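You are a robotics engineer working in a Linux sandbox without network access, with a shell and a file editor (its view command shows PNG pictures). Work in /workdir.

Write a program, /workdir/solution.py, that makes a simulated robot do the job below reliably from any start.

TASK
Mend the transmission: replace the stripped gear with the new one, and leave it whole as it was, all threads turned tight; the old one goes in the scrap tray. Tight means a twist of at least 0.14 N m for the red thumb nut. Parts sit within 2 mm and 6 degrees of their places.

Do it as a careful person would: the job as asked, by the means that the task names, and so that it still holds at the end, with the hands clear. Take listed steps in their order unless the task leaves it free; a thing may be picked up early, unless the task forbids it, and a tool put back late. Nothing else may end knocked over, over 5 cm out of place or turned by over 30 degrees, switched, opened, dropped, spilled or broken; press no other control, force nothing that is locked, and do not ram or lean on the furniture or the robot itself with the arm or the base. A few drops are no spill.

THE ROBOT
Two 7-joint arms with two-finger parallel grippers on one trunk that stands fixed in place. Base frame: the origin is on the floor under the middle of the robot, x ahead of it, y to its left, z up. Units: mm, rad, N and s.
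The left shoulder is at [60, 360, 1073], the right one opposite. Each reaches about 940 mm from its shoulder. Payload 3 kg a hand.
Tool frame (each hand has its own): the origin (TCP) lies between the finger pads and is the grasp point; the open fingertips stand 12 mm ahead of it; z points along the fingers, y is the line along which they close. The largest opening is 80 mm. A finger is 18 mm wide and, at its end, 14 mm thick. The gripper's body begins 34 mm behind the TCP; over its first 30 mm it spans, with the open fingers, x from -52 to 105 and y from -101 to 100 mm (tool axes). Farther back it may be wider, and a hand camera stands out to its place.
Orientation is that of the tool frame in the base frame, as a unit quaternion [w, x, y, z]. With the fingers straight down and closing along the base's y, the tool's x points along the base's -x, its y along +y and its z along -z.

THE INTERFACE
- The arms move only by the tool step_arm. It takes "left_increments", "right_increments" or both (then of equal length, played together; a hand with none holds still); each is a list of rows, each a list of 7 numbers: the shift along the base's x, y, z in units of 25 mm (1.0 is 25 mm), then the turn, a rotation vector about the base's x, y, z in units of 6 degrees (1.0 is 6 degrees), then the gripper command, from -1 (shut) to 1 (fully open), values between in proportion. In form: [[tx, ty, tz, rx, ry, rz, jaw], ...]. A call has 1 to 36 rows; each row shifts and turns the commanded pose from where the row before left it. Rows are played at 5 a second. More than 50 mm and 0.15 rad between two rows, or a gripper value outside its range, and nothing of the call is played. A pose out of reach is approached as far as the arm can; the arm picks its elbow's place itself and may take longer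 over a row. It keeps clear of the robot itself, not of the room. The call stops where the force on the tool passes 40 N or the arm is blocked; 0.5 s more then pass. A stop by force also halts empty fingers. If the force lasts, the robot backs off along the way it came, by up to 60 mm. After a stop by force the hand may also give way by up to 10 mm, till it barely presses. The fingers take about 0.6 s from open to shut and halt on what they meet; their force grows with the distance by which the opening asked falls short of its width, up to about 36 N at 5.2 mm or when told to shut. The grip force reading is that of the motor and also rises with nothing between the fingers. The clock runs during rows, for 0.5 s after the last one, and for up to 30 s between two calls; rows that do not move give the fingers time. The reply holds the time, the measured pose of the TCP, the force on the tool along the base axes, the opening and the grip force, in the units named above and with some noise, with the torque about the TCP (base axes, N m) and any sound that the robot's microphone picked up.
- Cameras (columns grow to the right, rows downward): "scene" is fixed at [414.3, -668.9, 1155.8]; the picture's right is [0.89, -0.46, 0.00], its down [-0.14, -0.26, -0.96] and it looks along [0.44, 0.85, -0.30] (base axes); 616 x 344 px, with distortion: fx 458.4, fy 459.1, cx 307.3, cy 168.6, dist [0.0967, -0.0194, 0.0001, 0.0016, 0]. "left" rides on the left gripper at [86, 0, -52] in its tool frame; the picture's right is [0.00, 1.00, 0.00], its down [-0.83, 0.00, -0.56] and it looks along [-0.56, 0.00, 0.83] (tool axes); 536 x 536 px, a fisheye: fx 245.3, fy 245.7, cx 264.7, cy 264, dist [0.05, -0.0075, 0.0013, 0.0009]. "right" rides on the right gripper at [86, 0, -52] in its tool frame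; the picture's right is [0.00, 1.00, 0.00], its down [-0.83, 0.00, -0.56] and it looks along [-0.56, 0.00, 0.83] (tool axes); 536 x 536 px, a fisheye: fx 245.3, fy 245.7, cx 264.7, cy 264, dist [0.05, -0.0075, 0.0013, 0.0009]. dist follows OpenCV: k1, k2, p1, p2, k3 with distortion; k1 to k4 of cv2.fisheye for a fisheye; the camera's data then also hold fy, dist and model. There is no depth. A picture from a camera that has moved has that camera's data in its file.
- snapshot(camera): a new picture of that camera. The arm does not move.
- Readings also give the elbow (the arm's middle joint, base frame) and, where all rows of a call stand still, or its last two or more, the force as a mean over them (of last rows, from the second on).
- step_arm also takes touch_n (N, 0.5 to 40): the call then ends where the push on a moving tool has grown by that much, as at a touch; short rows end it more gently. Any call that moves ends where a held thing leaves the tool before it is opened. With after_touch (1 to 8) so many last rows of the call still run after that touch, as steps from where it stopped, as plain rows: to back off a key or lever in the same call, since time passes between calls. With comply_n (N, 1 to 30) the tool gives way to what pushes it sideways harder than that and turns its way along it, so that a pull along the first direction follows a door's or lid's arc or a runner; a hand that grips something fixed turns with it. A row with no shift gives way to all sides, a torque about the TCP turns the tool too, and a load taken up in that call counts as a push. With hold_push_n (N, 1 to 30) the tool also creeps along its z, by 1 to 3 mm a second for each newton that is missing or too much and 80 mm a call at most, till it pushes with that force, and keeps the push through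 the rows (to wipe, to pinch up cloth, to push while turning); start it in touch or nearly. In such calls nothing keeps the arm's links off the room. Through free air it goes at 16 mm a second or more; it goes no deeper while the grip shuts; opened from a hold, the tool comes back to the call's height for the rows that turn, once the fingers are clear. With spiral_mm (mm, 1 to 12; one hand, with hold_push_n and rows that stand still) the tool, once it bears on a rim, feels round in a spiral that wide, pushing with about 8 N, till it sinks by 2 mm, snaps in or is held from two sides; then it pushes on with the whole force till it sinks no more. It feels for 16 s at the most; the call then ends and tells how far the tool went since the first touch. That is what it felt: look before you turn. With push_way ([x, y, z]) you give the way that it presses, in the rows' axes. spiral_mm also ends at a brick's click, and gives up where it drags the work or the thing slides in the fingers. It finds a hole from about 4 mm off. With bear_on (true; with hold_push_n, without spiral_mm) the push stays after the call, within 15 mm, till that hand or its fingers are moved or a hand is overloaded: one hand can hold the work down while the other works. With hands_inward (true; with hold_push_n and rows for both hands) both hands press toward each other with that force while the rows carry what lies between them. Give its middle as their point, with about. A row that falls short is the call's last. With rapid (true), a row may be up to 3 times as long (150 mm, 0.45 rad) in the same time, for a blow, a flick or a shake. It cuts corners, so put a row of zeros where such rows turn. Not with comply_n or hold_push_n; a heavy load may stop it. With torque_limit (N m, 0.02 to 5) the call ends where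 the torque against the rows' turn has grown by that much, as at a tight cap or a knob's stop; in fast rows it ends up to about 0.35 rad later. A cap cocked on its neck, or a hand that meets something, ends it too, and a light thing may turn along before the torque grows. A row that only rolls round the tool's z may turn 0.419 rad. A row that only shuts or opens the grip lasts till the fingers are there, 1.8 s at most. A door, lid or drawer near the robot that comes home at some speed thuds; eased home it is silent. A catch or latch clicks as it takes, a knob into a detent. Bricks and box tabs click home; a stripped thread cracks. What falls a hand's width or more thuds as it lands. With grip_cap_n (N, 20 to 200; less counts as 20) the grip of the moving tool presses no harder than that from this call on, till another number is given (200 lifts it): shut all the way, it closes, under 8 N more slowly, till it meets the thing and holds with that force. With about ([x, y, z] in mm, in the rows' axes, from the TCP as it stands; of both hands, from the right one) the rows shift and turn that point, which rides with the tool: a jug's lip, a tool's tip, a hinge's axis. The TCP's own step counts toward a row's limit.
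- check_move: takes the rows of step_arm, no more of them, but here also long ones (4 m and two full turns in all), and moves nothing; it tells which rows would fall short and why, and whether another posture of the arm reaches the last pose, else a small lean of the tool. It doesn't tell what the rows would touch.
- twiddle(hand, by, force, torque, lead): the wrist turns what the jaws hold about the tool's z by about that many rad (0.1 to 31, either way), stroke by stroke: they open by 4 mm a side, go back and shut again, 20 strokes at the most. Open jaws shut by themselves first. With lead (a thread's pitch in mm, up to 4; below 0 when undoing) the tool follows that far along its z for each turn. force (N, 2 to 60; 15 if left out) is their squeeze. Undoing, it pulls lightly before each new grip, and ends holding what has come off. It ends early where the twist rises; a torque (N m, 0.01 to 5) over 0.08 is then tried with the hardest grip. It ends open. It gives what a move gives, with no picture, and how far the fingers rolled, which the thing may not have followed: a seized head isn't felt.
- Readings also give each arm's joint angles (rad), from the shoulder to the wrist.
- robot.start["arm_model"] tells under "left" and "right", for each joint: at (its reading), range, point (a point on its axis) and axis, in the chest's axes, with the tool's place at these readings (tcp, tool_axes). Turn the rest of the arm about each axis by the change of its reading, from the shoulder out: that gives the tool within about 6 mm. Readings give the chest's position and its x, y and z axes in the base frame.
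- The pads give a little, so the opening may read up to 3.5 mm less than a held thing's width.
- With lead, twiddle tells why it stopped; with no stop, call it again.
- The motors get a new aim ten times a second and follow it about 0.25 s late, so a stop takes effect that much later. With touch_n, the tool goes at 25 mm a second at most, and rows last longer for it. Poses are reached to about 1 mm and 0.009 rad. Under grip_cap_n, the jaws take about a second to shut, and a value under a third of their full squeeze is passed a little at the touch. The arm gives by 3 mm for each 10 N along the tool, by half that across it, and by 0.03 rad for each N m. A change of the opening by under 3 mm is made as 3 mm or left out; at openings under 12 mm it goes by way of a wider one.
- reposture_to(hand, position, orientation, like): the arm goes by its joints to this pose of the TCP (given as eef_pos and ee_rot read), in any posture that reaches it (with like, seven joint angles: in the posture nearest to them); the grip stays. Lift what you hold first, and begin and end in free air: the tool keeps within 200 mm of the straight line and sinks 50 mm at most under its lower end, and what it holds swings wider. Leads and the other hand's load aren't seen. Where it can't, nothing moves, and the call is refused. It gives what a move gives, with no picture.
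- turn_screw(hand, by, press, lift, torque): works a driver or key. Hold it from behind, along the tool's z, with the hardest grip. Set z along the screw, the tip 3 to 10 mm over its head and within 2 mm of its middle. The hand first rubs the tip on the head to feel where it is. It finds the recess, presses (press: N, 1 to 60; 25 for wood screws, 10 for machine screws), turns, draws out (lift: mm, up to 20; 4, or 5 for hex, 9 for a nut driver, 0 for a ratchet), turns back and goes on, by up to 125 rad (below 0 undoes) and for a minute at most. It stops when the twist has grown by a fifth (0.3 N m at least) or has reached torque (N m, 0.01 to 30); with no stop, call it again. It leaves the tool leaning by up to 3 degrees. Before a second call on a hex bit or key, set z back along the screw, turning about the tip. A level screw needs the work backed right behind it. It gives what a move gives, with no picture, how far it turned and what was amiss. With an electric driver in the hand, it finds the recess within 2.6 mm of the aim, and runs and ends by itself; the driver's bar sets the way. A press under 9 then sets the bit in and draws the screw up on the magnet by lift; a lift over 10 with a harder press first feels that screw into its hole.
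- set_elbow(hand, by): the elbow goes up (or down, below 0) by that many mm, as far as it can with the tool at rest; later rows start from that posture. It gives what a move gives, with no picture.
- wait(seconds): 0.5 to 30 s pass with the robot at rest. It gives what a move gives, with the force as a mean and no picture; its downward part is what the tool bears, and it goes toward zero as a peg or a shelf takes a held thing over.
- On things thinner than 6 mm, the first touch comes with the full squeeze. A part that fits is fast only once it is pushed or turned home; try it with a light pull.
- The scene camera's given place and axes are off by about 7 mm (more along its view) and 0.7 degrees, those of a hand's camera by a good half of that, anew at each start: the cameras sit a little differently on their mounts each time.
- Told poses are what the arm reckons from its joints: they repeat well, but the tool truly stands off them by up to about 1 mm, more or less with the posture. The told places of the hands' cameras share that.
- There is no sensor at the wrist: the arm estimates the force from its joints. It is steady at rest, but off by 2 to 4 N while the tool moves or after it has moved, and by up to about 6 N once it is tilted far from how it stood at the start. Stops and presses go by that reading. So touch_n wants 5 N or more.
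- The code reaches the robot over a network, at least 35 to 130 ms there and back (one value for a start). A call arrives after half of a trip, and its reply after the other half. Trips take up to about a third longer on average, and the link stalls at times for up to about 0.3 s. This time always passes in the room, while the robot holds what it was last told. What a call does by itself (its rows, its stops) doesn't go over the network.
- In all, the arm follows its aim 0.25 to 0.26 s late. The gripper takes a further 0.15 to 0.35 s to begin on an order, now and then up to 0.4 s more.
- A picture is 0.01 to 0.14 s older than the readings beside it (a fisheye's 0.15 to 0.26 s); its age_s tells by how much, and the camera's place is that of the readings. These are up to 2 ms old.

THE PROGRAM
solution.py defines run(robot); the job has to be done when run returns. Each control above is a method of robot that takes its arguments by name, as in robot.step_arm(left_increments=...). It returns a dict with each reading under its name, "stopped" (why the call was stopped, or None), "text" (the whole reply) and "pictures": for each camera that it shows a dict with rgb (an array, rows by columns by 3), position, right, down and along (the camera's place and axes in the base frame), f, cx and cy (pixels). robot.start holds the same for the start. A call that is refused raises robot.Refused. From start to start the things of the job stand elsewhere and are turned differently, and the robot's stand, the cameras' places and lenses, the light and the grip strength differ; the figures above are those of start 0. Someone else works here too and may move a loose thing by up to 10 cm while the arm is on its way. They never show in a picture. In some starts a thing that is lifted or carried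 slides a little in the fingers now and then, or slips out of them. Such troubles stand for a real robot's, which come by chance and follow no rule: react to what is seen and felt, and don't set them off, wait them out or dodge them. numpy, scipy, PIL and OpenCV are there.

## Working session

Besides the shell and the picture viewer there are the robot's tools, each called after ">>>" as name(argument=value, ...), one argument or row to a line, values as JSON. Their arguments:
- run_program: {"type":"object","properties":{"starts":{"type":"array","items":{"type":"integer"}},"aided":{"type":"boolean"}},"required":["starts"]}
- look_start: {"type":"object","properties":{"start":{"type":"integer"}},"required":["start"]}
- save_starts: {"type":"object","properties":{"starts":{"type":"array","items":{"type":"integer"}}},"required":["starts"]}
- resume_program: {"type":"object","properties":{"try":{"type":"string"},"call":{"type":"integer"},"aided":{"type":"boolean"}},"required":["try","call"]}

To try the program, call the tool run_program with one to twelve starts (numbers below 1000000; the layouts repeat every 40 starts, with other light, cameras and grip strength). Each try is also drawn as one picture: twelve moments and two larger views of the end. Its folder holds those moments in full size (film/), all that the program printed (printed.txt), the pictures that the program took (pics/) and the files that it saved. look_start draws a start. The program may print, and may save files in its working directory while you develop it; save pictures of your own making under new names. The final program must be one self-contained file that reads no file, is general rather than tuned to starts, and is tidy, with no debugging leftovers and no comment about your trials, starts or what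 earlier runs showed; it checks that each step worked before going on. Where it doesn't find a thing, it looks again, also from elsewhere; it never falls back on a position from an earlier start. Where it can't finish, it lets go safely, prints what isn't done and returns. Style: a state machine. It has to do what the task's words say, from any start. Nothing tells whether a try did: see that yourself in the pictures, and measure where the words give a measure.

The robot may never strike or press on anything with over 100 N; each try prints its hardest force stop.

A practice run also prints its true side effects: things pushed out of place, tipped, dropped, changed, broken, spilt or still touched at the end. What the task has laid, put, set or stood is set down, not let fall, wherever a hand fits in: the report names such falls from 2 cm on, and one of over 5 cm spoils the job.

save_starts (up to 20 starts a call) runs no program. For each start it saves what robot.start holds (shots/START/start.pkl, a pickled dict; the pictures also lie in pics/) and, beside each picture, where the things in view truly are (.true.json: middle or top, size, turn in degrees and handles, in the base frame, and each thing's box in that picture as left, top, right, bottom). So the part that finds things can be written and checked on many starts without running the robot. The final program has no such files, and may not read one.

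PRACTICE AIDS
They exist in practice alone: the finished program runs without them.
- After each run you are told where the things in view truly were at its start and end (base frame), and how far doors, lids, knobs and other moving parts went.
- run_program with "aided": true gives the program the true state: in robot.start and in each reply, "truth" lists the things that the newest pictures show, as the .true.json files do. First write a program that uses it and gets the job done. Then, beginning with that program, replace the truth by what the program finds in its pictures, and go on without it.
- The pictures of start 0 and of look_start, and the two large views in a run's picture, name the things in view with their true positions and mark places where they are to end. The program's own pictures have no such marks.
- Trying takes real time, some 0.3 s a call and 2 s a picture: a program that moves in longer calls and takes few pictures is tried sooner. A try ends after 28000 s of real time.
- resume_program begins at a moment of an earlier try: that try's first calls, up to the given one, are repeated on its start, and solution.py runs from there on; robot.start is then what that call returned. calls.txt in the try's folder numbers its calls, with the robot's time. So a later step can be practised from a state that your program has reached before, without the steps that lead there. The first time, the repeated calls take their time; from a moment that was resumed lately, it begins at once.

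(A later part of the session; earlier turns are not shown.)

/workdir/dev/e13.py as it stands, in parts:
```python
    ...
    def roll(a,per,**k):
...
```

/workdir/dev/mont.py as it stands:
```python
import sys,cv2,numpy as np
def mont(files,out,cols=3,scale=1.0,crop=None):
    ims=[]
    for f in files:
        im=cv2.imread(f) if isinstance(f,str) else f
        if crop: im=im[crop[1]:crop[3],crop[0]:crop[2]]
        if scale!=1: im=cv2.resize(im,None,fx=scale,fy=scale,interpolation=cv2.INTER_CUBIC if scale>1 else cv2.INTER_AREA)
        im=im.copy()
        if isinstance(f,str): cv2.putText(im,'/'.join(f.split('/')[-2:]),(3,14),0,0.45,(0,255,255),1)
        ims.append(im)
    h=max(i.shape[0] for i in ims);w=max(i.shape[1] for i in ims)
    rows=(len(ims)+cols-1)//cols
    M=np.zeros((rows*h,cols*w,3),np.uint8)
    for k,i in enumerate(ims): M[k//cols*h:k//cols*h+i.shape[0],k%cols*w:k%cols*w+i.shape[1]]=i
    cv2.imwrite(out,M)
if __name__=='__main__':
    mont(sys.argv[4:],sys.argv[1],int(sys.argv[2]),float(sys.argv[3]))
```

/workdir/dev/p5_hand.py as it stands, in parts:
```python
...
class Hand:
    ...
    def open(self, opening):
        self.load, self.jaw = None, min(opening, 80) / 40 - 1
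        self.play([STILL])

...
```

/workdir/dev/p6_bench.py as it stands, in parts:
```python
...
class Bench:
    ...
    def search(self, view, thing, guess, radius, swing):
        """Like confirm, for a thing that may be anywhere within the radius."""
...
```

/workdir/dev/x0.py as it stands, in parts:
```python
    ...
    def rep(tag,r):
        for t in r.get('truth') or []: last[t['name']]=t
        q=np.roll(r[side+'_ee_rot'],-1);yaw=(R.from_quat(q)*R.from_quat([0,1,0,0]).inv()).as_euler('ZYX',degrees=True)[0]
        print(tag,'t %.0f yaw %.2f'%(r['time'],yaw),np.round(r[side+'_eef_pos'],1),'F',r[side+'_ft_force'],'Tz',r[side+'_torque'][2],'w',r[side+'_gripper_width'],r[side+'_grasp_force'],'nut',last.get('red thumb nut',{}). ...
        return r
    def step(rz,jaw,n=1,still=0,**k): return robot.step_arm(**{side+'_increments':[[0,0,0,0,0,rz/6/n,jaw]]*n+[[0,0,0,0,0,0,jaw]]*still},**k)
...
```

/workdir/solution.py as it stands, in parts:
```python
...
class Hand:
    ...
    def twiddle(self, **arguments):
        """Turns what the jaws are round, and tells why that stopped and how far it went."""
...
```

```bash
cd /workdir/dev; cat hook.py; cat ed.py; cat lib.py; cat x0.py; ls ../runs | tail -30
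```

```text
# ======================================================== development logging
import pickle as _pk, time as _tm, traceback as _tb
_NAME = {'clear gear hood': 'hood', 'red thumb nut': 'nut', 'pressure plate': 'plate', 'stripped gear': 'old', 'new gear': 'new', 'scrap tray': 'tray', 'transmission': 'box'}
_KEY = {HOOD: 'hood', NUT: 'nut', PLATE: 'plate', OLD_GEAR: 'old', NEW_GEAR: 'new', TRAY: 'tray', GEARBOX: 'box', PEG: 'peg'}
_D = dict(T={}, log=[], n=0, depth=0, stack=[], job=None)
_F = open('log.txt', 'w', buffering=1)
np.set_printoptions(suppress=True, precision=1, linewidth=200)
def _say(*a):
    j = _D['job']
    print('%3d %5.0f' % (_D['n'], j.link.reply['time'] if j else 0), ' ' * _D['depth'], *a, file=_F)
def _true(k):
    t = _D['T'].get(k)
    if not t: return np.zeros(4)
    y = wrap(t['yaw'] + 90); c = np.array(t['centre'][:2], float) + turned([0, dict(box=-2, hood=10).get(k, 0)], y)
    return np.array([*c, t['centre'][2] - dict(box=49, hood=26, nut=7, plate=6, old=4, new=4, tray=12)[k], y])
def _short(a):
    if isinstance(a, Thing): return _KEY[a]
    if isinstance(a, Hand): return a.side
    if isinstance(a, (View, list)): return '.'
    if isinstance(a, tuple): return '(' + ' '.join(_short(x) for x in a) + ')'
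    if isinstance(a, float): return '%.2f' % a
    return str(a)
def _trace(cls, name, after=None, quiet=False):
    f = getattr(cls, name)
    def g(self, *a, **k):
        if cls is Job: _D['job'] = self
        if not quiet: _say('>', name, *map(_short, a))
        _D['depth'] += 1; _D['stack'].append(name)
        try:
            r = f(self, *a, **k)
            if after: after(self, r, *a, **k)
            return r
        except Setback as e:
            if not getattr(e, 'told', 0): e.told = 1; _say('!! SETBACK', e, '| hand', _D['job'].hand and _D['job'].hand.stance, '|', str(_D['job'].link.reply.get('stopped'))[:150])
            raise
        finally:
            _D['depth'] -= 1; _D['stack'].pop()
    setattr(cls, name, g)
_call = Link.call
def _logged(self, control, **k):
    r = _call(self, control, **k); _D['n'] += 1
    for t in r.get('truth') or []:
        if t['name'] in _NAME:
            key = _NAME[t['name']]; old = _D['T'].get(key); j = _D['job']
            if old and not any(h.load and _KEY[h.load] == key for h in j.hands) and (np.linalg.norm(np.subtract(t['centre'], old['centre'])[:2]) > 2.9 or key == 'box' and abs(t['yaw'] - old['yaw']) > 1):
                _say('** TRUTH MOVED', key, np.subtract(t['centre'], old['centre']), 'yaw', old['yaw'], t['yaw'], 'tilt', t['tilt'])
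            _D['T'][key] = t
    if r.get('heard'): _say('** HEARD', r['heard'])
    if control == 'twiddle' or 'hold_push_n' in k:
        h = _D['job'].hand
        _say('  ', control, *[b for a, b in k.items() if 'incr' not in a], h.stance, 'F', h.read('ft_force'), 'Tz', h.read('torque')[2], r.get('fingers rolled'), 'g', h.read('grasp_force'), 'nut', _true('nut') - _true('box'), str(r['stopped'])[-90:])
    if control == 'snapshot':
        h = _D['job'].hand; pic = dict(r['pictures'][h.side]); pic.pop('rgb')
        _D['log'].append(dict(name='%03d_%s' % (len(_D['log']), '.'.join(_D['stack'])), side=h.side, pic=pic, pos=h.position, quat=h.attitude.as_quat(), width=h.opening, yaw=h.stance[3], T=dict(_D['T']), seen=[t['name'] for t in r.get('truth') or []], call=_D['n'], fix=h.correction, load=h.load and _KEY[h.load], rise=h.load_rise, turn=h.load_turn, board=_D['job'].bench and _D['job'].bench.board.copy()))
        cv2.imwrite('v%03d.png' % (len(_D['log']) - 1), r['pictures'][h.side]['rgb'][:, :, ::-1])
    return r
Link.call = _logged
def _err(k, p):
    d = p - _true(k); d[3] = wrap(d[3], dict(nut=1e-9, plate=1e-9, old=60, new=60).get(k, 360)); return d
for _n in 'survey hood_off nut_off plate_off gear_out gear_in plate_on nut_on tighten hood_on inspect recover let_go circle_board take_hold lay_aside set_down line_up leave_mounted'.split(): _trace(Job, _n)
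_trace(Job, 'reach_for', lambda s, r, part, goal: _say('at', s.hand.side, s.hand.stance, 'part-tcp', (_true(_KEY[part]) - s.hand.stance[:4])[:3]))
_trace(Job, 'calibrate', lambda s, r, v: _say('cal', s.hand.side, s.hand.correction, r), True)
_trace(Job, 'touch_board', lambda s, r: _say('level', r), True)
_trace(Job, 'locate', lambda s, r, t: _say('located', _KEY[t], r, s.bench.pose(t), 'err', _err(_KEY[t], s.bench.pose(t)), 'pic', len(_D['log']) - 1), True)
_trace(Job, 'see_load', lambda s, r, v: _say('load', _KEY[s.hand.load], s.hand.stance[3:], r - s.hand.stance[:4], 'rel err', _err(_KEY[s.hand.load], r) - _err('box', s.bench.places[GEARBOX])), True)
_trace(Job, 'slide_on', lambda s, r, st, rest: _say('slid', r, 'over rest %.1f' % (s.hand.load_pose[2] - s.bench.level - rest), 'shift', (s.hand.stance - st)[:2], 'F', s.hand.read('ft_force')))
_trace(Bench, 'height_on_shaft', lambda s, r, v, p: _say('height', _KEY[p], _short(r)), True)
_trace(Bench, 'search', lambda s, r, v, t, g, rad, sw: _say('search', _KEY[t], rad, r, s.places.get(t), 'pic', len(_D['log']) - 1), True)
_trace(Bench, 'confirm', lambda s, r, v, t, *a: r or _say('unconfirmed', _KEY[t], 'pic', len(_D['log']) - 1), True)
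_run = run
def run(robot):
    t0 = _tm.process_time()
    try: _run(robot)
    finally:
        _pk.dump(_D['log'], open('log.pkl', 'wb')); _say('END cpu %.0f' % (_tm.process_time() - t0), {k: _true(k) - _true('box') for k in _D['T']}, _true('box'))
import os; os.chdir('/workdir/dev')
def sub(f,a,b):
    s=open(f).read(); assert s.count(a)==1,(f,a,s.count(a)); open(f,'w').write(s.replace(a,b))
def swap(f,start,end,new):
    s=open(f).read(); a=s.index(start); b=s.index(end,a+1) if end else len(s); open(f,'w').write(s[:a]+new+s[b:])
import sys,pickle,glob
for f in('p1_geom','p2_shapes','p3_view','p4_find','p5_hand','p6_bench','p7_job'): exec(open('/workdir/dev/%s.py'%f).read(),globals())
sys.path.insert(0,'/workdir/dev')
from mont import mont
np.set_printoptions(suppress=True,linewidth=200,precision=2)
RUNS=sorted(glob.glob('runs/02[01]_*'))
def load(run):
    L=pickle.load(open(run+'/log.pkl','rb'))
    for e in L: e['file']=run+'/'+e['name']+'.png'; e['tag']=e['name'][4:]; e['run']=run
    return L
FIX=pickle.load(open('dev/fix0.pkl','rb'))
def view(e,fix=None):
    p=dict(e['pic']); p['rgb']=cv2.imread(e['file'])[:,:,::-1]
    return View(p,e['pos'],Rotation.from_quat(e['quat']),e['width'],FIX[e['run']][e['side']] if fix is None else fix)
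def true(e,k):
    t=e['T'][k];y=wrap(t['yaw']+90);c=np.array(t['centre'][:2],float)+turned([0,dict(box=-2,hood=10).get(k,0)],y)
    z=t['centre'][2]-dict(box=49,hood=26,nut=7,plate=6,old=4,new=4,tray=12)[k]
    return np.array([*c,z,y])
TH=lambda:dict(box=GEARBOX,nut=NUT,plate=PLATE,old=OLD_GEAR,new=NEW_GEAR,hood=HOOD,tray=TRAY)
SH=lambda:{k:t.shape for k,t in TH().items()}
def scene(e,but): return [(s,true(e,k)) for k,s in SH().items() if k!=but and k in e['T'] and k!='tray']
def show(img,g=.7): return np.clip(255*(np.clip(img,0,255)/255)**g,0,255).astype(np.uint8)[:,:,::-1].copy()
def draw(v,shape,pose,others=(),half=70,zoom=3,reach=2.5,c=None):
    t=Trace(v,shape,pose,others);t.measure(pose,reach);p=v.project(placed(t.points,pose))
    c=(p.mean(0) if c is None else np.array(c)).astype(int)
    M=np.float32([[zoom,0,zoom*(half-c[0])],[0,zoom,zoom*(half-c[1])]])
    im=cv2.warpAffine(show(v.rgb),M,(int(2*half*zoom),)*2,flags=cv2.INTER_CUBIC)
    for a,b,s in zip(p,t.found,t.strength):
        cv2.circle(im,tuple(((a-c+half)*zoom*8).astype(int)),8,(0,255,0),-1,cv2.LINE_AA,3)
        if s>.15 and np.linalg.norm(a-b)>.8: cv2.circle(im,tuple(((b-c+half)*zoom*8).astype(int)),8,(0,0,255),-1,cv2.LINE_AA,3)
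    return im
NAME = dict(hood='clear gear hood', nut='red thumb nut', plate='pressure plate', old='stripped gear', new='new gear', tray='scrap tray', box='transmission')
def bench_of(e,L=None):
    b=true(e,'box');b[2]=748;B=Bench(b+[5,0,0,0]);B.places={GEARBOX:b};B.mounted={};held=[]
    for k,t in TH().items():
        if k=='box' or k not in e['T']: continue
        p=true(e,k)
        if k!='tray' and gap(p,e['pos'])<6 and abs(e['pos'][2]-p[2]-t.rise)<7 and abs(e['width']-t.width)<3: held=[(t.shape,p)]
        elif k!='tray' and gap(p,b)<5 and abs(p[2]-748-t.seat)<8: B.mounted[t]=p[2]-748
        else: B.places[t]=p
    return B,held
def load2(run):
    L=pickle.load(open(run+'/log.pkl','rb'))
    for i,e in enumerate(L): e['file']=run+'/v%03d.png'%i; e['tag']=e['name'][4:]; e['run']=run; e['i']=i
    return L
def view2(e):
    v=view(e,e['fix'])
    if e['load']: v.held=[(SH()[e['load']],np.r_[e['pos']-e['rise']*UP,e['yaw']+e['turn']])]
    return v
import numpy as np
from scipy.spatial.transform import Rotation as R
def run(robot):
    side='right'
    last={}
    F=open('log.txt','w',buffering=1)
    def rep(tag,r):
        for t in r.get('truth') or []: last[t['name']]=t
        q=np.roll(r[side+'_ee_rot'],-1);yaw=(R.from_quat(q)*R.from_quat([0,1,0,0]).inv()).as_euler('ZYX',degrees=True)[0]
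        print(tag,'t %.0f yaw %.2f'%(r['time'],yaw),np.round(r[side+'_eef_pos'],1),'F',r[side+'_ft_force'],'Tz',r[side+'_torque'][2],'w',r[side+'_gripper_width'],r[side+'_grasp_force'],'nut',last.get('red thumb nut',{}).get('yaw'),last.get('transmission',{}).get('yaw'),r.get('fingers rolled',''),r.get('heard') or '',r['stopped'] or '',file=F)
        return r
    def step(rz,jaw,n=1,still=0,**k): return robot.step_arm(**{side+'_increments':[[0,0,0,0,0,rz/6/n,jaw]]*n+[[0,0,0,0,0,0,jaw]]*still},**k)
    jaw=robot.start[side+'_gripper_width']/40-1
021_start6
021_start7
021_start8
021_start9
022_start0
022_start13
022_start4
022_start7
023_start0
023_start7
024_start0
024_start13
024_start4
024_start7
025_start7
026_start7
027_start7
028_start7
029_start1
029_start10
029_start11
029_start12
029_start14
029_start2
029_start3
029_start31
029_start5
029_start6
029_start8
029_start9
```

```bash
cd /workdir/runs; cat 029_start3/log.txt | cut -c1-220 | sed -n 1,400p | grep -v "^.*located .* True" | head -220
```

```text
  0     0  > survey
  1     2   > circle_board
 19    29    cal left [ 3.9 -2.4  1.  -0.2  0.1  0.1] [790.8  50.3 741.4   0.1]
 19    29    search box 300 True [785.4  49.8 741.4   0.7] pic 5
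 19    29    search tray 300 True [800.5 246.  741.4   0.4] pic 5
 19    29    search new 300 True [ 801.2 -130.9  748.4    5.9] pic 5
 24    56    level 748.2
 24    56    cal left [ 3.9  1.4 -4.7 -0.2  0.1  0.1] [790.7  50.3 748.2   0.1]
 24    56  > hood_off
 24    56   > reach_for hood [785.4  49.8 748.2   0.7]
 39    71    at left [785.8  49.4 846.3  -0.2  -0.3] part-tcp [ -0.8   0.6 -44.3]
 39    71   > take_hold hood
 41    75    ** HEARD pop
 42    76   > lay_aside [785.6  49.7 748.2   0.6]
 45    79    > set_down [687.6 164.7 792.3   0.    0. ]
 46    84     !! SETBACK the hood has slipped out of the fingers | hand [687.3 164.6 820.1  -0.2  -0. ] | stopped in row 8 (left hand): the held thing left the tool; the commanded pose is now the measured one
 46    84  > recover
 46    84   > let_go
 48    87  > hood_off
 48    87   > reach_for hood [785.6  49.7 748.2   0.6]
 60   100    at left [686.8 164.2 793.3   0.3  -0.1] part-tcp [ -0.8   0.8 -45.3]
 60   100   > take_hold hood
 63   105   > lay_aside [785.6  49.7 748.2   0.6]
 63   105    > set_down [687.6 164.7 793.4   0.    0. ]
 70   118  > nut_off
 70   118   > reach_for nut [785.6  49.7 748.2   0.6]
 84   132    at left [786.   48.8 847.3   0.1   0. ] part-tcp [ -1.    1.2 -13.3]
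 85   208      twiddle left -31 25 -1.0 [784.4  48.7 851.1  80.1   0.2] F [-0.7  0.8 -0.2] Tz -0.01 -17.104 g 0.0 nut [   0.    0.   88. -100.] None
 88   287      twiddle left -31 25 -1.0 [784.8  48.9 853.9  80.6   0.2] F [-1.3 -0.4  0.8] Tz 0.01 -17.104 g 0.1 nut [  0.  -0.  91. 157.] None
 91   309      twiddle left -31 25 -1.0 [785.3  48.7 859.5  80.2   0.1] F [-0.7 -0.7 -1.4] Tz 0.02 -4.538 g 22.6 nut [ 0. -0. 97. 57.] it has come off its thread and is still held
 91   309   > take_hold nut
 93   312   > lay_aside [785.8  49.7 748.2   0.4]
 96   316    > set_down [675.8  29.7 764.1   0.    0. ]
103   330  > plate_off
103   330   > reach_for plate [785.8  49.7 748.2   0.4]
117   344    at left [785.1  49.  838.5   0.2   0. ] part-tcp [ -0.1   0.  -16.5]
117   344   > take_hold plate
120   348   > lay_aside [785.4  49.  748.2  -0.5]
123   351    > set_down [687.4 -36.  764.4  15.    0. ]
130   365  > gear_out
130   365   > reach_for old [800.5 246.  748.2]
144   382    at left [785.9  48.7 828.  -75.    0.2] part-tcp [ -0.9   0.3 -14. ]
144   382   > take_hold old
150   390   > set_down [800.2 244.8 765.7 -30.    0. ]
157   404  > gear_in
157   404   > reach_for new [785.1  48.4 846.2]
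159   410    > circle_board
177   437     cal right [ 2.6 -0.4 -3.9 -0.   0.1  0.2] [790.3  47.6 748.2  -0. ]
191   454    at right [ 800.6 -130.7  768.6    0.2   -0.1] part-tcp [ -0.6   0.7 -13.6]
191   454   > take_hold new
194   459   > lay_aside [785.1  48.4 846.2]
194   459    !! SETBACK there is no room to set the new gear down | hand [ 800.7 -131.7  880.7    0.2    0.2] | None
194   459  > recover
194   459   > lay_aside [785.1  48.4 748.2  -0.6]
194   459    !! SETBACK there is no room to set the new gear down | hand [ 800.7 -131.7  880.7    0.2    0.2] | None
194   459   > let_go
197   469  > gear_in
197   469   > reach_for new [785.1  48.4 846.2]
204   479      search new 130 True [ 800.4 -130.9  755.2   -1.3] pic 33
204   479     located new False [ 800.4 -131.   755.2   -2.4] err [ 0.4 -1.   0.2 -2.4] pic 33
216   497    at right [ 800.2 -131.2  768.1   -0.2   -0.1] part-tcp [ -0.2   1.2 -13.1]
216   497   > take_hold new
219   502   > lay_aside [785.1  48.4 846.2]
219   502    !! SETBACK there is no room to set the new gear down | hand [ 800.2 -131.2  880.9    0.1   -0.1] | None
219   502  > recover
219   502   > lay_aside [785.1  48.4 748.2  -0.6]
219   502    !! SETBACK there is no room to set the new gear down | hand [ 800.2 -131.2  880.9    0.1   -0.1] | None
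219   502   > let_go
222   513  > gear_in
222   513   > reach_for new [785.1  48.4 846.2]
229   522      search new 130 False [ 804.5 -131.5  748.2   -6.4] pic 37
229   522     located new False [ 812.  -131.   748.2   24.9] err [12.  -1.  -6.8 24.9] pic 37
234   529      search new 130 False [ 812.  -131.   748.2   24.9] pic 38
234   529     located new False [ 804.2 -131.3  748.2   -0.3] err [ 4.2 -1.3 -6.8 -0.3] pic 38
241   541      search new 130 False [ 804.2 -131.3  748.2   -1.6] pic 40
241   541     located new False [ 812.5 -130.9  748.2  -26.2] err [ 12.5  -0.9  -6.8 -26.2] pic 40
246   548      search new 130 False [ 812.5 -130.9  748.2  -26.2] pic 41
246   548     located new False [ 804.2 -131.6  748.2  -11.7] err [  4.2  -1.6  -6.8 -11.7] pic 41
253   559     located new False [ 812.  -130.7  748.2   32. ] err [ 12.   -0.7  -6.8 -28. ] pic 43
253   559    !! SETBACK the new gear does not stay where it is seen | hand [ 804.1 -131.5  781.6   -0.2   -0.1] | None
253   559  > recover
255   563  > gear_in
255   563   > reach_for new [785.1  48.4 846.2]
259   566      search new 130 False [ 812.  -130.7  748.2   32. ] pic 44
259   566     located new False [ 803.7 -130.2  748.2   59.4] err [ 3.7 -0.2 -6.8 -0.6] pic 44
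266   579      search new 130 False [ 804.1 -131.5  748.2   59.7] pic 46
266   579     located new False [ 812.1 -130.6  748.2   35.2] err [ 12.1  -0.6  -6.8 -24.8] pic 46
271   586      search new 130 True [ 800.7 -131.   755.2   62.7] pic 47
271   586     located new False [ 800.7 -131.   755.2   62.5] err [ 0.7 -1.   0.2  2.5] pic 47
283   604    at right [ 800.5 -130.8  768.4    0.2    0.1] part-tcp [ -0.5   0.8 -13.4]
283   604   > take_hold new
286   609   > lay_aside [785.1  48.4 846.2]
286   609    !! SETBACK there is no room to set the new gear down | hand [ 800.5 -131.2  881.2   -0.2    0.2] | None
286   609  > recover
286   609   > lay_aside [785.1  48.4 748.2  -0.6]
286   609    !! SETBACK there is no room to set the new gear down | hand [ 800.5 -131.2  881.2   -0.2    0.2] | None
286   609   > let_go
289   619  > gear_in
289   619   > reach_for new [785.1  48.4 846.2]
296   628      search new 130 True [ 812.2 -130.9  748.2   34.6] pic 51
296   628     located new False [ 812.3 -130.9  748.2   34.5] err [ 12.3  -0.9  -6.8 -25.5] pic 51
301   636      search new 130 False [ 812.3 -130.9  748.2   34.5] pic 52
301   636     located new False [ 804.  -131.5  748.2   52.4] err [ 4.  -1.5 -6.8 -7.6] pic 52
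308   647      search new 130 False [ 803.7 -131.3  748.2   60.3] pic 54
308   647     located new False [ 811.6 -130.9  748.2   86.5] err [11.6 -0.9 -6.8 26.5] pic 54
313   654      search new 130 False [ 811.6 -130.9  748.2   86.5] pic 55
313   654     located new False [ 803.7 -131.4  748.2  117.3] err [ 3.7 -1.4 -6.8 -2.7] pic 55
320   666      search new 130 True [ 800.2 -130.3  755.2  118.3] pic 57
320   666     located new False [ 800.2 -130.4  755.2  118. ] err [ 0.2 -0.4  0.2 -2. ] pic 57
320   666    !! SETBACK the new gear does not stay where it is seen | hand [ 804.2 -131.6  781.7   -0.1   -0.1] | None
320   666  > recover
324   678  END cpu 75 {'new': array([  15., -179.,    7.,    1.]), 'plate': array([-98., -85.,   0.,  16.]), 'nut': array([-109.,  -20.,    0.,  -23.]), 'hood': array([-97., 116.,   0.,   1.]), 'old': array([ 16., 196., 
```

```bash
cd /workdir/runs; grep -h "slid" 029_*/log.txt | grep -v ">" | cut -c1-150 | head -60; grep -c "spiral\| 10 2.5" 029_*/log.txt; grep -h "step_arm 10 2.5" 029_*/log.txt | cut -c1-250
```

```text
222   507    slid True over rest 0.0 shift [ 0.4 -0.3] F [-2.  -2.3  3.6]
267   569    slid True over rest -0.5 shift [0.8 0.7] F [ 3.2 -0.7  2.5]
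300   609    slid True over rest -0.6 shift [-0.1 -0.2] F [ 0.4 -0.7  1.5]
376   866    slid True over rest -0.2 shift [0.2 0.4] F [-3.  -1.5  5.7]
227   510    slid True over rest -0.2 shift [0.6 0. ] F [ 0.4 -0.7  1.2]
263   555    slid True over rest -0.5 shift [1.2 0.3] F [1.3 0.6 1.5]
299   595    slid True over rest -0.7 shift [ 0.6 -0. ] F [0.4 2.  4.1]
388   894    slid True over rest -0.0 shift [0.2 0.5] F [-0.2  0.1  0.8]
207   492    slid True over rest 0.1 shift [0.2 0.3] F [ 0.3  2.4 -0.4]
240   534    slid True over rest 0.0 shift [ 0.3 -0.1] F [-0.2  3.   3.9]
281   579    slid True over rest -1.0 shift [0.4 0.1] F [0.9 2.5 2.5]
354   835    slid True over rest -0.1 shift [-0.7  0.6] F [-0.7  2.7  4.5]
261   581    slid True over rest -0.2 shift [-0.4  0.2] F [0.8 1.  4.2]
296   630    slid True over rest -0.2 shift [ 0.7 -0.2] F [-0.2 -0.9  7. ]
333   674    slid True over rest -1.1 shift [0.2 0.3] F [ 2.4 -0.1  2.2]
407   929    slid True over rest -0.5 shift [0.3 0.5] F [0.2 1.5 6. ]
215   514    slid True over rest -0.4 shift [ 0.5 -0.5] F [-0.1  0.5  3.9]
243   555    slid True over rest -0.2 shift [1.2 0.1] F [-1.4  1.2  3.9]
277   597    slid True over rest -0.6 shift [0.3 0.5] F [-0.7 -0.5  3. ]
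347   853    slid True over rest -0.2 shift [0.  0.2] F [ 0.3 -0.1  1.4]
188   460    slid True over rest -0.1 shift [ 0.3 -0.1] F [-2.9 -0.6  7. ]
225   510    slid True over rest -0.2 shift [0.1 0.4] F [-0.4  1.4  7. ]
256   549    slid True over rest -1.3 shift [ 0.5 -0. ] F [ 1.7 -0.8  4.8]
348   849    slid True over rest -0.6 shift [0.4 0.5] F [-2.6  1.2  7.8]
196   464    slid True over rest 0.3 shift [-0.1 -0.2] F [-0.9 -0.8  0.1]
232   509    slid True over rest 0.0 shift [1.1 0.3] F [-0.1 -0.1  2.2]
268   549    slid True over rest -0.1 shift [-0.1 -0.1] F [-2.3  0.5  3.6]
345   805    slid True over rest -0.5 shift [ 0.4 -0.3] F [-0.7  2.4  4. ]
213   501    slid True over rest -0.1 shift [0.5 0.3] F [-0.9  0.1  7.1]
250   549    slid True over rest 0.8 shift [ 0.8 -0.2] F [ 4.5  3.9 -1.7]
282   590    slid True over rest -0.3 shift [0.4 0.3] F [-1.3  1.4  6.1]
352   835    slid True over rest -0.4 shift [0.  0.6] F [-0.3 -1.   6.6]
223   517    slid True over rest -0.3 shift [0.6 0.2] F [-0.4 -1.5  2.8]
258   565    slid True over rest 0.1 shift [0.4 0.4] F [-0.1 -0.5  3.1]
310   630    slid True over rest -1.0 shift [0.5 0.3] F [-1.1 -0.3  2.7]
386   880    slid True over rest -0.4 shift [0.3 0.3] F [-0.5  0.8  3.3]
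186   459    slid True over rest 0.3 shift [0.2 0.1] F [0.5 0.3 2.9]
221   506    slid True over rest 0.4 shift [ 0.2 -0. ] F [ 1.5 -1.1  5.4]
258   550    slid True over rest -0.8 shift [0.3 0.4] F [-0.2 -1.2  1.3]
387   930    slid True over rest -0.1 shift [-0.1  0.3] F [-1.  -1.2  5.7]
185   466    slid True over rest 0.2 shift [-0.1  0.3] F [-3.3 -0.4  4. ]
219   512    slid True over rest -0.4 shift [0.5 0.1] F [0.3 0.4 4.4]
249   552    slid True over rest -0.7 shift [0.6 0.2] F [-0.5  1.5  0.6]
374  1042    slid True over rest -0.1 shift [0.1 0.8] F [-2.9 -1.6  3.1]
029_start1/log.txt:0
029_start10/log.txt:0
029_start11/log.txt:0
029_start12/log.txt:0
029_start14/log.txt:0
029_start2/log.txt:0
029_start3/log.txt:0
029_start31/log.txt:0
029_start5/log.txt:0
029_start6/log.txt:0
029_start8/log.txt:0
029_start9/log.txt:0
```

```bash
cd /workdir/runs; python3 - <<'P'
import glob,re,numpy as np
np.set_printoptions(suppress=True,precision=2,linewidth=200)
from collections import defaultdict
D=defaultdict(list)
for f in sorted(glob.glob('029_*/log.txt')+glob.glob('024_*/log.txt')):
    last=None
    for l in open(f):
        m=re.search(r' load (\w+) \[(.*?)\] \[(.*?)\] rel err \[(.*?)\]',l)
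        if m: last=m
        if ' slid ' in l and last:
            st=np.array(last[2].split(),float);rel=np.array(last[3].split(),float);e=np.array(last[4].split(),float)
            sh=np.array(re.search(r'shift \[(.*?)\]',l)[1].split(),float)
            D[last[1]].append(np.r_[st[0],rel[:3],e,sh])
for k,v in D.items():
    v=np.array(v);print(k);print(v);print('mean',v.mean(0));print('std ',v.std(0))
P
```

```text
new
[[104.4  -0.1  -0.7 -12.1   0.1   0.1   0.7   0.2   0.4  -0.3]
 [-60.7   1.2  -0.5 -12.1   0.5   0.   -0.1   0.2   0.6   0. ]
 [-62.8   0.6   0.5 -12.6  -0.1   0.5   0.1   1.    0.2   0.3]
 [105.   -1.    0.1 -11.2   0.7   0.3   0.4   0.7  -0.4   0.2]
 [-60.   -0.2  -1.6 -12.5   0.5  -0.6  -0.3   2.5   0.5  -0.5]
 [104.5  -0.1  -0.3 -12.5   0.   -0.1  -0.2   0.8   0.3  -0.1]
 [ 60.5  -0.3  -0.6 -12.6   0.3  -0.5   0.4  -2.8  -0.1  -0.2]
 [-60.9  -0.8   1.1 -12.4  -0.    0.3   0.3   0.4   0.5   0.3]
 [106.4  -0.6  -0.4 -13.    0.6  -0.6  -0.3  -1.    0.6   0.2]
 [-60.4   0.5  -1.4 -12.2   0.9  -0.1   0.1   0.    0.2   0.1]
 [-60.9   0.5   0.4 -12.8   0.1   0.3   0.3  -1.1  -0.1   0.3]]
mean [ 10.46  -0.03  -0.31 -12.36   0.33  -0.04   0.13   0.08   0.25   0.03]
std  [79.15  0.64  0.77  0.45  0.32  0.37  0.31  1.3   0.31  0.26]
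plate
[[  0.    0.9  -0.3 -16.3   1.8   0.3  -0.5  -0.2   0.8   0.7]
 [ -0.    0.8   0.9 -15.9   2.1   0.5  -1.    0.1   1.2   0.3]
 [  0.    0.2   0.6 -16.2   0.3   0.5   0.1   0.1   0.3  -0.1]
 [ -0.   -0.3  -0.3 -15.8   1.   -0.2   0.2   0.2   0.7  -0.2]
 [ -0.    1.1  -0.7 -16.3   1.    0.2  -0.8   0.6   1.2   0.1]
 [  0.2   0.3   0.1 -17.1   0.3  -0.2  -0.6   0.1   0.1   0.4]
 [ -0.1   0.1  -0.  -16.6   0.5   0.   -0.5   0.2   1.1   0.3]
 [ -0.1   0.6   0.9 -16.4   2.    0.7  -0.7   0.3   0.8  -0.2]
 [ -0.   -0.    0.5 -16.3   1.2   0.   -0.5  -0.5   0.4   0.4]
 [ -0.2   0.6  -0.4 -16.9   1.3  -0.4  -0.2  -0.7   0.2  -0. ]
 [ -0.2   1.    0.8 -15.9   1.6   0.1   0.    0.1   0.5   0.1]]
mean [ -0.04   0.48   0.19 -16.34   1.19   0.14  -0.41   0.03   0.66   0.16]
std  [0.11 0.43 0.55 0.39 0.62 0.33 0.37 0.35 0.38 0.27]
nut
[[  0.2   1.2  -0.1 -12.8   1.    0.2  -0.3  -0.1  -0.1  -0.2]
 [ -0.1   1.9   0.7 -12.8   1.6   0.3  -0.6   0.1   0.6  -0. ]
 [  0.2   0.2   0.8 -12.9   1.   -0.   -0.7  -0.    0.4   0.1]
 [ -0.1   1.3  -0.4 -12.3   0.8  -0.1   0.1   0.2   0.2   0.3]
 [  0.2   1.   -0.4 -12.6   0.7   0.1   0.1   0.5   0.3   0.5]
 [  0.    2.1   0.4 -12.7   1.2   0.2  -0.6   0.1   0.5  -0. ]
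 [  0.1   0.3  -0.  -12.5  -0.    0.4  -0.4   0.3  -0.1  -0.1]
 [ -0.5   1.1   0.5 -12.7   0.    0.4  -0.1   0.3   0.4   0.3]
 [  0.    1.4   0.3 -12.6   0.8  -0.3  -0.9  -0.6   0.5   0.3]
 [  0.1   2.5  -0.2 -13.2   0.9   0.   -0.5  -0.7   0.3   0.4]
 [  0.3   1.3   0.6 -12.9   1.7   0.5  -0.2   0.    0.6   0.2]]
mean [  0.04   1.3    0.2  -12.73   0.88   0.15  -0.37   0.01   0.33   0.16]
std  [0.21 0.66 0.42 0.23 0.51 0.23 0.31 0.35 0.23 0.21]
hood
[[ -0.5   0.1  -0.7 -44.5  -0.1  -0.1  -0.2   0.8   0.2   0.4]
 [ -5.   -0.4   0.7 -45.   -1.3   0.2  -0.1   0.1   0.2   0.5]
 [ -0.5   0.2   0.6 -44.6   0.8  -0.4  -0.   -0.1  -0.7   0.6]
 [  3.3  -0.   -0.  -45.2   0.1  -0.1   0.2   0.3   0.3   0.5]
 [ -0.6  -1.1  -0.3 -45.4  -0.6   0.2   0.2  -0.8   0.    0.2]
 [ -2.5   0.2  -0.1 -43.6  -0.3  -0.4   0.1   0.5   0.4   0.5]
 [ -2.2   0.6   0.9 -44.2  -0.5   0.2  -0.   -0.4   0.4  -0.3]
 [ -2.5  -0.2   0.6 -44.8   0.   -0.3   0.2   0.2   0.    0.6]
 [ -0.2   1.2   0.6 -44.7  -0.4  -0.   -0.2   0.1   0.3   0.3]
 [ -4.7  -0.2  -0.2 -44.3  -0.1  -0.7   0.4   0.4  -0.1   0.3]
 [ -8.    0.2   0.5 -44.4  -0.2   0.1  -0.1  -0.1   0.1   0.8]]
mean [ -2.13   0.05   0.24 -44.61  -0.24  -0.12   0.05   0.09   0.1    0.4 ]
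std  [2.87 0.55 0.49 0.48 0.49 0.29 0.18 0.42 0.3  0.27]
```

```bash
cd /workdir/runs; sed -n '/> tighten/,/> hood_on/p' 029_start9/log.txt 029_start8/log.txt 029_start1/log.txt| cut -c1-260; cat 029_start9/printed.txt | tail -30
```

```text
262   718  > tighten
262   718   > reach_for nut [735.3 -51.1 747.9  -0.1]
266   723     located nut True [735.4 -51.2 833.9  -0.2] err [ 0.4 -0.2 -0.1 -0. ] pic 43
269   726     located nut True [735.4 -51.1 833.9  -0.1] err [ 0.4 -0.1 -0.1  0. ] pic 44
276   733    at right [735.9 -50.9 847.3   0.3  -0.5] part-tcp [ -0.9  -0.1 -13.3]
281   745      step_arm 10 [737.  -53.3 844.4 -44.6  -0.8] F [-2.4 -3.   8.2] Tz 0.0 None g 39.0 nut [   0.    0.   86. -155.] None
287   758      twiddle right 0.2 20 1.0 0.16 [736.2 -51.6 847.4 -11.6  -0.4] F [-2.2  0.6 -1.5] Tz 0.04 0.209 g 0.2 nut [   0.    0.   86. -155.] None
290   773      twiddle right 31 20 1.0 0.1 [735.7 -51.1 847.7  -0.3   0.1] F [-2.1  0.8 -0.9] Tz 0.02 0.017 g 0.1 nut [   0.    0.   86. -155.] the twist at the wrist rose to the torque asked for
297   786      step_arm 10 [737.1 -53.  842.1 -44.7  -0.2] F [-1.1 -4.5  7.1] Tz -0.01 None g 39.0 nut [   0.    0.   86. -160.] None
303   799      twiddle right 0.2 20 1.0 0.16 [735.6 -51.3 846.7 -11.   -0.3] F [-2.5  1.3 -0.5] Tz -0.07 0.209 g 0.1 nut [   0.   -0.   86. -160.] None
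306   813      twiddle right 31 20 1.0 0.1 [735.4 -51.3 846.7  -0.3   0. ] F [-2.8  0.5 -0.7] Tz 0.1 0.017 g 0.0 nut [   0.   -0.   86. -160.] the twist at the wrist rose to the torque asked for
313   827   ** TRUTH MOVED box [0. 2. 0.] yaw -91.0 -93.0 tilt 0
313   827      step_arm 10 [736.7 -51.9 841.8 -43.8  -0.7] F [-5.1 -3.6 10.8] Tz 0.39 None g 39.5 nut [   0.1   -0.    86.  -168. ] None
319   846      twiddle right 0.2 20 1.0 0.16 [736.5 -50.9 847.4  -8.   -0.3] F [-1.1 -0.5 -0.1] Tz 0.03 0.017 g 0.1 nut [  -0.9   -0.    86.  -168. ] the twist at the wrist rose to the torque asked for
321   848   > leave_mounted nut
325   851     located box True [734.8 -50.3 747.9  -3. ] err [-0.1 -0.3 -0.1  0. ] pic 45
325   851     height nut 85.09
325   851  > hood_on
268   706  > tighten
268   706   > reach_for nut [733.7  -0.4 747.4   0.6]
272   710     located nut True [733.9  -0.4 833.4   0.5] err [ 0.9 -0.4 -0.6 -0. ] pic 43
275   713     located nut True [733.8  -0.5 833.4   0.6] err [ 0.8 -0.5 -0.6  0. ] pic 44
282   720    at left [733.6  -0.2 846.8   0.1   0. ] part-tcp [ -0.6   0.2 -12.8]
287   731      step_arm 10 [734.4  -1.1 844.4 -44.4  -0.5] F [-3.  -0.4  9.2] Tz 0.15 None g 41.9 nut [   0.    0.   86. -149.] None
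291   743      twiddle left 0.2 20 1.0 0.16 [733.7  -0.2 846.5 -11.3   0. ] F [-0.4 -0.6  0.2] Tz -0.04 0.209 g 0.1 nut [   0.    0.   86. -149.] None
294   759      twiddle left 31 20 1.0 0.1 [733.5  -0.2 846.5 -13.   -0.1] F [ 0.  -0.6  1.6] Tz -0.04 0.244 g 0.2 nut [   0.    0.   86. -148.] the twist at the wrist rose to the torque asked for
301   772   ** TRUTH MOVED box [ 1. -1.  0.] yaw -90.0 -92.0 tilt 0
301   772      step_arm 10 [734.9  -0.8 841.9 -44.9  -0.4] F [ 1.1 -0.6  9.2] Tz 0.01 None g 41.6 nut [   0.1   -0.    86.  -152. ] None
307   785      twiddle left 0.2 20 1.0 0.16 [733.6  -0.1 846.3 -11.1   0.3] F [-0.1 -0.6  0.6] Tz -0.07 0.209 g 0.0 nut [   0.1   -0.    86.  -152. ] None
310   799      twiddle left 31 20 1.0 0.1 [734.2  -0.3 846.8   0.   -0.3] F [-1.7 -0.8  1.4] Tz -0.11 0.0 g 0.1 nut [   0.1   -0.    86.  -152. ] the twist at the wrist rose to the torque asked for
317   813      step_arm 10 [734.8  -1.4 841.8 -43.9   0. ] F [-3.  -2.8 10.7] Tz 0.2 None g 42.1 nut [   0.1   -0.    86.  -157. ] None
323   825      twiddle left 0.2 20 1.0 0.16 [734.2  -0.3 845.8 -11.3   0.3] F [-1.7  1.2 -0.3] Tz -0.06 0.209 g 0.1 nut [  -0.9   -0.    86.  -157. ] None
326   840      twiddle left 31 20 1.0 0.1 [734.4  -0.3 846.1  -0.1  -0.3] F [0.5 1.1 0.3] Tz -0.04 0.017 g 0.0 nut [   0.1   -0.    86.  -157. ] the twist at the wrist rose to the torque asked for
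328   841   !! SETBACK the thumb nut does not get tight | hand [734.2   0.  845.5  -0.1   0.2] | None
328   841  > recover
330   843  > tighten
330   843   > reach_for nut [733.8  -0.5 747.4   0.6]
334   846     located nut True [734.4  -0.5 833.4  -2.9] err [ 0.4  0.5 -0.6 -0. ] pic 45
337   849     located nut True [734.4  -0.5 833.4  -2.9] err [ 0.4  0.5 -0.6 -0. ] pic 46
344   856    at left [734.3  -0.5 847.4  -0.1   0.1] part-tcp [ -0.3  -0.5 -13.4]
349   867   ** TRUTH MOVED box [1. 0. 0.] yaw -93.0 -95.0 tilt 0
349   867      step_arm 10 [736.   -1.2 847.  -44.6   0.1] F [-2.7  0.7 10.5] Tz 0.09 None g 42.2 nut [   0.2   -0.    86.  -159. ] None
353   884      twiddle left 0.2 20 1.0 0.16 [734.1  -0.4 847.5  -1.4   0.1] F [-0.6 -0.2  0.8] Tz -0.13 0.017 g 0.1 nut [   0.2   -0.    86.  -160. ] the twist at the wrist rose to the torque asked for
355   886   > leave_mounted nut
359   890     located box True [735.5  -0.4 747.4  -4.3] err [ 0.6  0.6 -0.6  0.7] pic 47
359   890     height nut 85.34
359   890  > hood_on
313   778  > tighten
313   778   > reach_for nut [ 783.7 -100.9  747.4   -0.4]
317   782     located nut True [ 783.7 -100.9  833.4   -0.4] err [-0.3  0.1 -0.6  0. ] pic 51
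320   785     located nut True [ 783.8 -101.   833.4   -0.4] err [-0.2 -0.  -0.6 -0. ] pic 52
327   792    at right [ 784.3 -100.9  846.    -0.2    0.2] part-tcp [ -0.3  -0.1 -12. ]
332   803      step_arm 10 [ 784.9 -101.7  842.6  -44.9    0.2] F [ 0.  -1.6  7.6] Tz 0.21 None g 42.0 nut [   0.    0.   86. -167.] None
338   822      twiddle right 0.2 20 1.0 0.16 [ 783.6 -100.9  846.3   -2.7    0.3] F [ 1.5 -1.   0.1] Tz 0.19 0.017 g 0.1 nut [   0.    0.   86. -167.] the twist at the wrist rose to the torque asked for
340   824   > leave_mounted nut
344   828     located box True [ 784.  -101.3  747.4   -0.5] err [-1.  -0.3 -0.6 -0.5] pic 53
344   828     height nut 85.43
344   828  > hood_on
The transmission is mended, and the stripped gear is in the scrap tray.
```

```bash
cd /workdir/runs; sed -n '276,292p' 029_start9/calls.txt | cut -c1-200; sed -n '284,293p' 029_start8/calls.txt | cut -c1-200; cat ../dev/x1.py; grep -h "twiddle.* 0.2 20" 029_*/log.txt | cut -c1-200
```

```text
276 733.3 s step_arm
277 735.4 s step_arm
278 736.2 s step_arm
279 737.1 s step_arm
280 738.5 s step_arm
281 745.1 s step_arm
282 747.2 s step_arm
283 748.4 s step_arm
284 750.4 s step_arm
285 751.2 s step_arm
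286 752.1 s step_arm
287 758.2 s twiddle
288 759.1 s step_arm
289 760.1 s step_arm
290 772.8 s twiddle
291 773.6 s step_arm
292 774.4 s step_arm
284 722.5 s step_arm
285 723.2 s step_arm
286 724.6 s step_arm
287 731.1 s step_arm
288 732.7 s step_arm
289 733.9 s step_arm
290 735.8 s step_arm
291 743.0 s twiddle
292 743.7 s step_arm
293 744.7 s step_arm
import numpy as np
from scipy.spatial.transform import Rotation as R
def run(robot):
    side='right'
    def T(r,n): return [t for t in r['truth'] if t['name']==n]
    last={}
    def rep(tag,r):
        for t in r.get('truth') or []: last[t['name']]=t
        q=np.roll(r[side+'_ee_rot'],-1);yaw=(R.from_quat(q)*R.from_quat([0,1,0,0]).inv()).as_euler('ZYX',degrees=True)[0]
        print(tag,'yaw %.2f'%yaw,np.round(r[side+'_eef_pos'],1),'F',r[side+'_ft_force'],'T',r[side+'_torque'],'w',r[side+'_gripper_width'],r[side+'_grasp_force'],'nut',last.get('red thumb nut',{}).get('yaw'),last.get('transmission',{}).get('yaw'),r.get('heard') or '',r['stopped'] or '',file=F)
    F=open('log.txt','w',buffering=1)
    def step(rz,jaw,n=1,still=0,**k): return robot.step_arm(**{side+'_increments':[[0,0,0,0,0,rz/6/n,jaw]]*n+[[0,0,0,0,0,0,jaw]]*still},**k)
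    jaw=robot.start[side+'_gripper_width']/40-1
    for i in range(4): rep('wait',robot.wait(seconds=.5))
    for i in range(3): rep('wait2',robot.wait(seconds=2))
    for i in range(3): rep('still1',step(0,jaw))
    for a in(3,3,-3,-3,-3,3,3,-3,30,3): rep('roll%d'%a,step(a,jaw,1+a//6*(a>0),3));rep('   wait',robot.wait(seconds=1))
    rep('shut',step(0,-1,2,grip_cap_n=200));rep('   wait',robot.wait(seconds=1))
    for i in range(30):
        rep('turn',step(-3,-1,1,4,hold_push_n=10))
        if i%3==2: rep('   wait',robot.wait(seconds=1))
    rep('open',step(0,jaw));rep('   wait',robot.wait(seconds=1))
    print(r['text'] if (r:=robot.wait(seconds=1)) else '',file=F)
338   822      twiddle right 0.2 20 1.0 0.16 [ 783.6 -100.9  846.3   -2.7    0.3] F [ 1.5 -1.   0.1] Tz 0.19 0.017 g 0.1 nut [   0.    0.   86. -167.] the twist at the wrist rose to the torque asked f
337   807      twiddle right 0.2 20 1.0 0.16 [ 735.6 -101.2  847.5  -11.3    0. ] F [-0.6  0.4  0.2] Tz 0.05 0.209 g 0.1 nut [   0.   -0.   86. -156.] None
353   852      twiddle right 0.2 20 1.0 0.16 [734.7 -99.7 847.7  -8.1   0.1] F [ 0.5  0.1 -0.9] Tz -0.1 0.017 g 0.2 nut [   0.2   -0.    86.  -166. ] the twist at the wrist rose to the torque asked fo
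319   792      twiddle right 0.2 20 1.0 0.16 [734.3 -99.8 848.1  -2.4  -0.1] F [-0.3  1.2 -1.1] Tz -0.02 0.017 g 0.0 nut [   0.    0.   86. -166.] the twist at the wrist rose to the torque asked for
371   885      twiddle right 0.2 20 1.0 0.16 [ 733.9 -100.   847.1   -4.8   -0.2] F [1.7 1.  0. ] Tz 0.17 0.017 g 0.0 nut [  -0.   -0.   86. -139.] the twist at the wrist rose to the torque asked for
313   809      twiddle right 0.2 20 1.0 0.16 [ 782.7 -150.7  847.1  -10.7    0. ] F [-0.1  1.   0.7] Tz 0.07 0.017 g 0.0 nut [   0.   -0.   86. -174.] the twist at the wrist rose to the torque asked f
294   756      twiddle right 0.2 20 1.0 0.16 [733.6 -51.2 845.8 -11.8   0.4] F [-2.2  0.2  2.6] Tz -0.03 0.209 g 0.0 nut [   0.   -0.   86. -158.] None
310   802      twiddle right 0.2 20 1.0 0.16 [734.3 -50.8 846.6  -3.4  -0.1] F [-0.7  0.2  0.5] Tz 0.03 0.017 g 0.1 nut [   0.1   -0.    86.  -162. ] the twist at the wrist rose to the torque asked fo
306   755      twiddle right 0.2 20 1.0 0.16 [737.6  49.9 847.9 -12.1   0.3] F [-0.6 -0.9 -0.4] Tz -0.33 0.017 g 0.1 nut [  0.1  -0.   86.  -84. ] the twist at the wrist rose to the torque asked for
320   794      twiddle right 0.2 20 1.0 0.16 [781.9 -50.1 847.6  -6.3  -0.6] F [ 0.4 -2.3  0.3] Tz -0.02 0.017 g 0.0 nut [   0.1   -0.    86.  -169. ] the twist at the wrist rose to the torque asked f
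348   835      twiddle right 0.2 20 1.0 0.16 [784.4 -49.8 847.3 -11.1  -0.2] F [ 1.3  0.5 -1. ] Tz -0.18 0.017 g 0.0 nut [   0.    0.   86. -175.] the twist at the wrist rose to the torque asked for
291   743      twiddle left 0.2 20 1.0 0.16 [733.7  -0.2 846.5 -11.3   0. ] F [-0.4 -0.6  0.2] Tz -0.04 0.209 g 0.1 nut [   0.    0.   86. -149.] None
307   785      twiddle left 0.2 20 1.0 0.16 [733.6  -0.1 846.3 -11.1   0.3] F [-0.1 -0.6  0.6] Tz -0.07 0.209 g 0.0 nut [   0.1   -0.    86.  -152. ] None
323   825      twiddle left 0.2 20 1.0 0.16 [734.2  -0.3 845.8 -11.3   0.3] F [-1.7  1.2 -0.3] Tz -0.06 0.209 g 0.1 nut [  -0.9   -0.    86.  -157. ] None
353   884      twiddle left 0.2 20 1.0 0.16 [734.1  -0.4 847.5  -1.4   0.1] F [-0.6 -0.2  0.8] Tz -0.13 0.017 g 0.1 nut [   0.2   -0.    86.  -160. ] the twist at the wrist rose to the torque asked fo
287   758      twiddle right 0.2 20 1.0 0.16 [736.2 -51.6 847.4 -11.6  -0.4] F [-2.2  0.6 -1.5] Tz 0.04 0.209 g 0.2 nut [   0.    0.   86. -155.] None
303   799      twiddle right 0.2 20 1.0 0.16 [735.6 -51.3 846.7 -11.   -0.3] F [-2.5  1.3 -0.5] Tz -0.07 0.209 g 0.1 nut [   0.   -0.   86. -160.] None
319   846      twiddle right 0.2 20 1.0 0.16 [736.5 -50.9 847.4  -8.   -0.3] F [-1.1 -0.5 -0.1] Tz 0.03 0.017 g 0.1 nut [  -0.9   -0.    86.  -168. ] the twist at the wrist rose to the torque asked fo
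```

```bash
cd /workdir; cp solution.py dev/last_hook_build.py; cat dev/x0.py > solution.py; cat >> solution.py <<'P'
    r=robot.start; rep('start',r)
    def yaw(r):
        q=np.roll(r[side+'_ee_rot'],-1);return (R.from_quat(q)*R.from_quat([0,1,0,0]).inv()).as_euler('ZYX',degrees=True)[0]
    y0=yaw(r)
    for by,force,tq in [(0.2,20,.16),(0.2,60,.16),(0.2,60,.16),(0.3,35,.16),(0.6,20,.16),(0.6,20,.16),(0.2,60,.14),(0.2,60,.18),(0.2,60,.2),(0.2,60,.22),(0.2,60,.16),(0.2,20,.16)]:
        r=rep('tw %s %s %s'%(by,force,tq),robot.twiddle(hand=side,by=by,force=force,lead=1,torque=tq))
        r=step(0,jaw); r=step(y0-yaw(r),jaw,3)
P
sed -i "s/side='right'/side='right' if robot.start['right_eef_pos'][2]<900 else 'left'/" solution.py
```

```text
(no output)
```

>>> resume_program(
  try="029_start9",
  call=286,
  aided=true,
)

```text
start 9: the program ran to its end; ended at 919 s after 36 calls; force stops 0; side effects: none; picture: runs/030_start9/film.png
truly, at the start (base frame, mm): new gear middle [750.0, -230.0, 759.0], turned -90.0 degrees; pressure plate middle [735.0, -50.0, 828.0], turned -90.0 degrees; red thumb nut middle [735.0, -50.0, 841.0], turned -90.0 degrees; clear gear hood middle [735.0, -60.0, 828.0], turned -90.0 degrees; stripped gear middle [735.0, -50.0, 818.0], turned -90.0 degrees; spur scrap top [750.0, 145.0, 752.0], turned -90.0 degrees; scrap tray middle [750.0, 145.0, 760.0], turned -90.0 degrees; transmission middle [735.0, -48.0, 797.0], turned -90.0 degrees
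truly, at the end (base frame, mm): new gear middle [734.0, -50.0, 818.0], turned 136.0 degrees; pressure plate middle [734.0, -50.0, 828.0], turned -105.0 degrees; red thumb nut middle [733.0, -51.0, 841.0], turned 102.0 degrees; clear gear hood middle [637.0, -174.0, 774.0], turned -90.0 degrees; stripped gear middle [748.0, 145.0, 756.0], turned -44.0 degrees; spur scrap top [750.0, 145.0, 752.0], turned -90.0 degrees; transmission middle [734.0, -49.0, 797.0], turned -103.0 degrees; repair board middle [740.0, -50.0, 753.0], turned -90.0 degrees; scrap tray middle [750.0, 145.0, 760.0], turned -90.0 degrees; transmission leaflet middle [1047.0, -66.0, 873.0], turned -87.0 degrees
```

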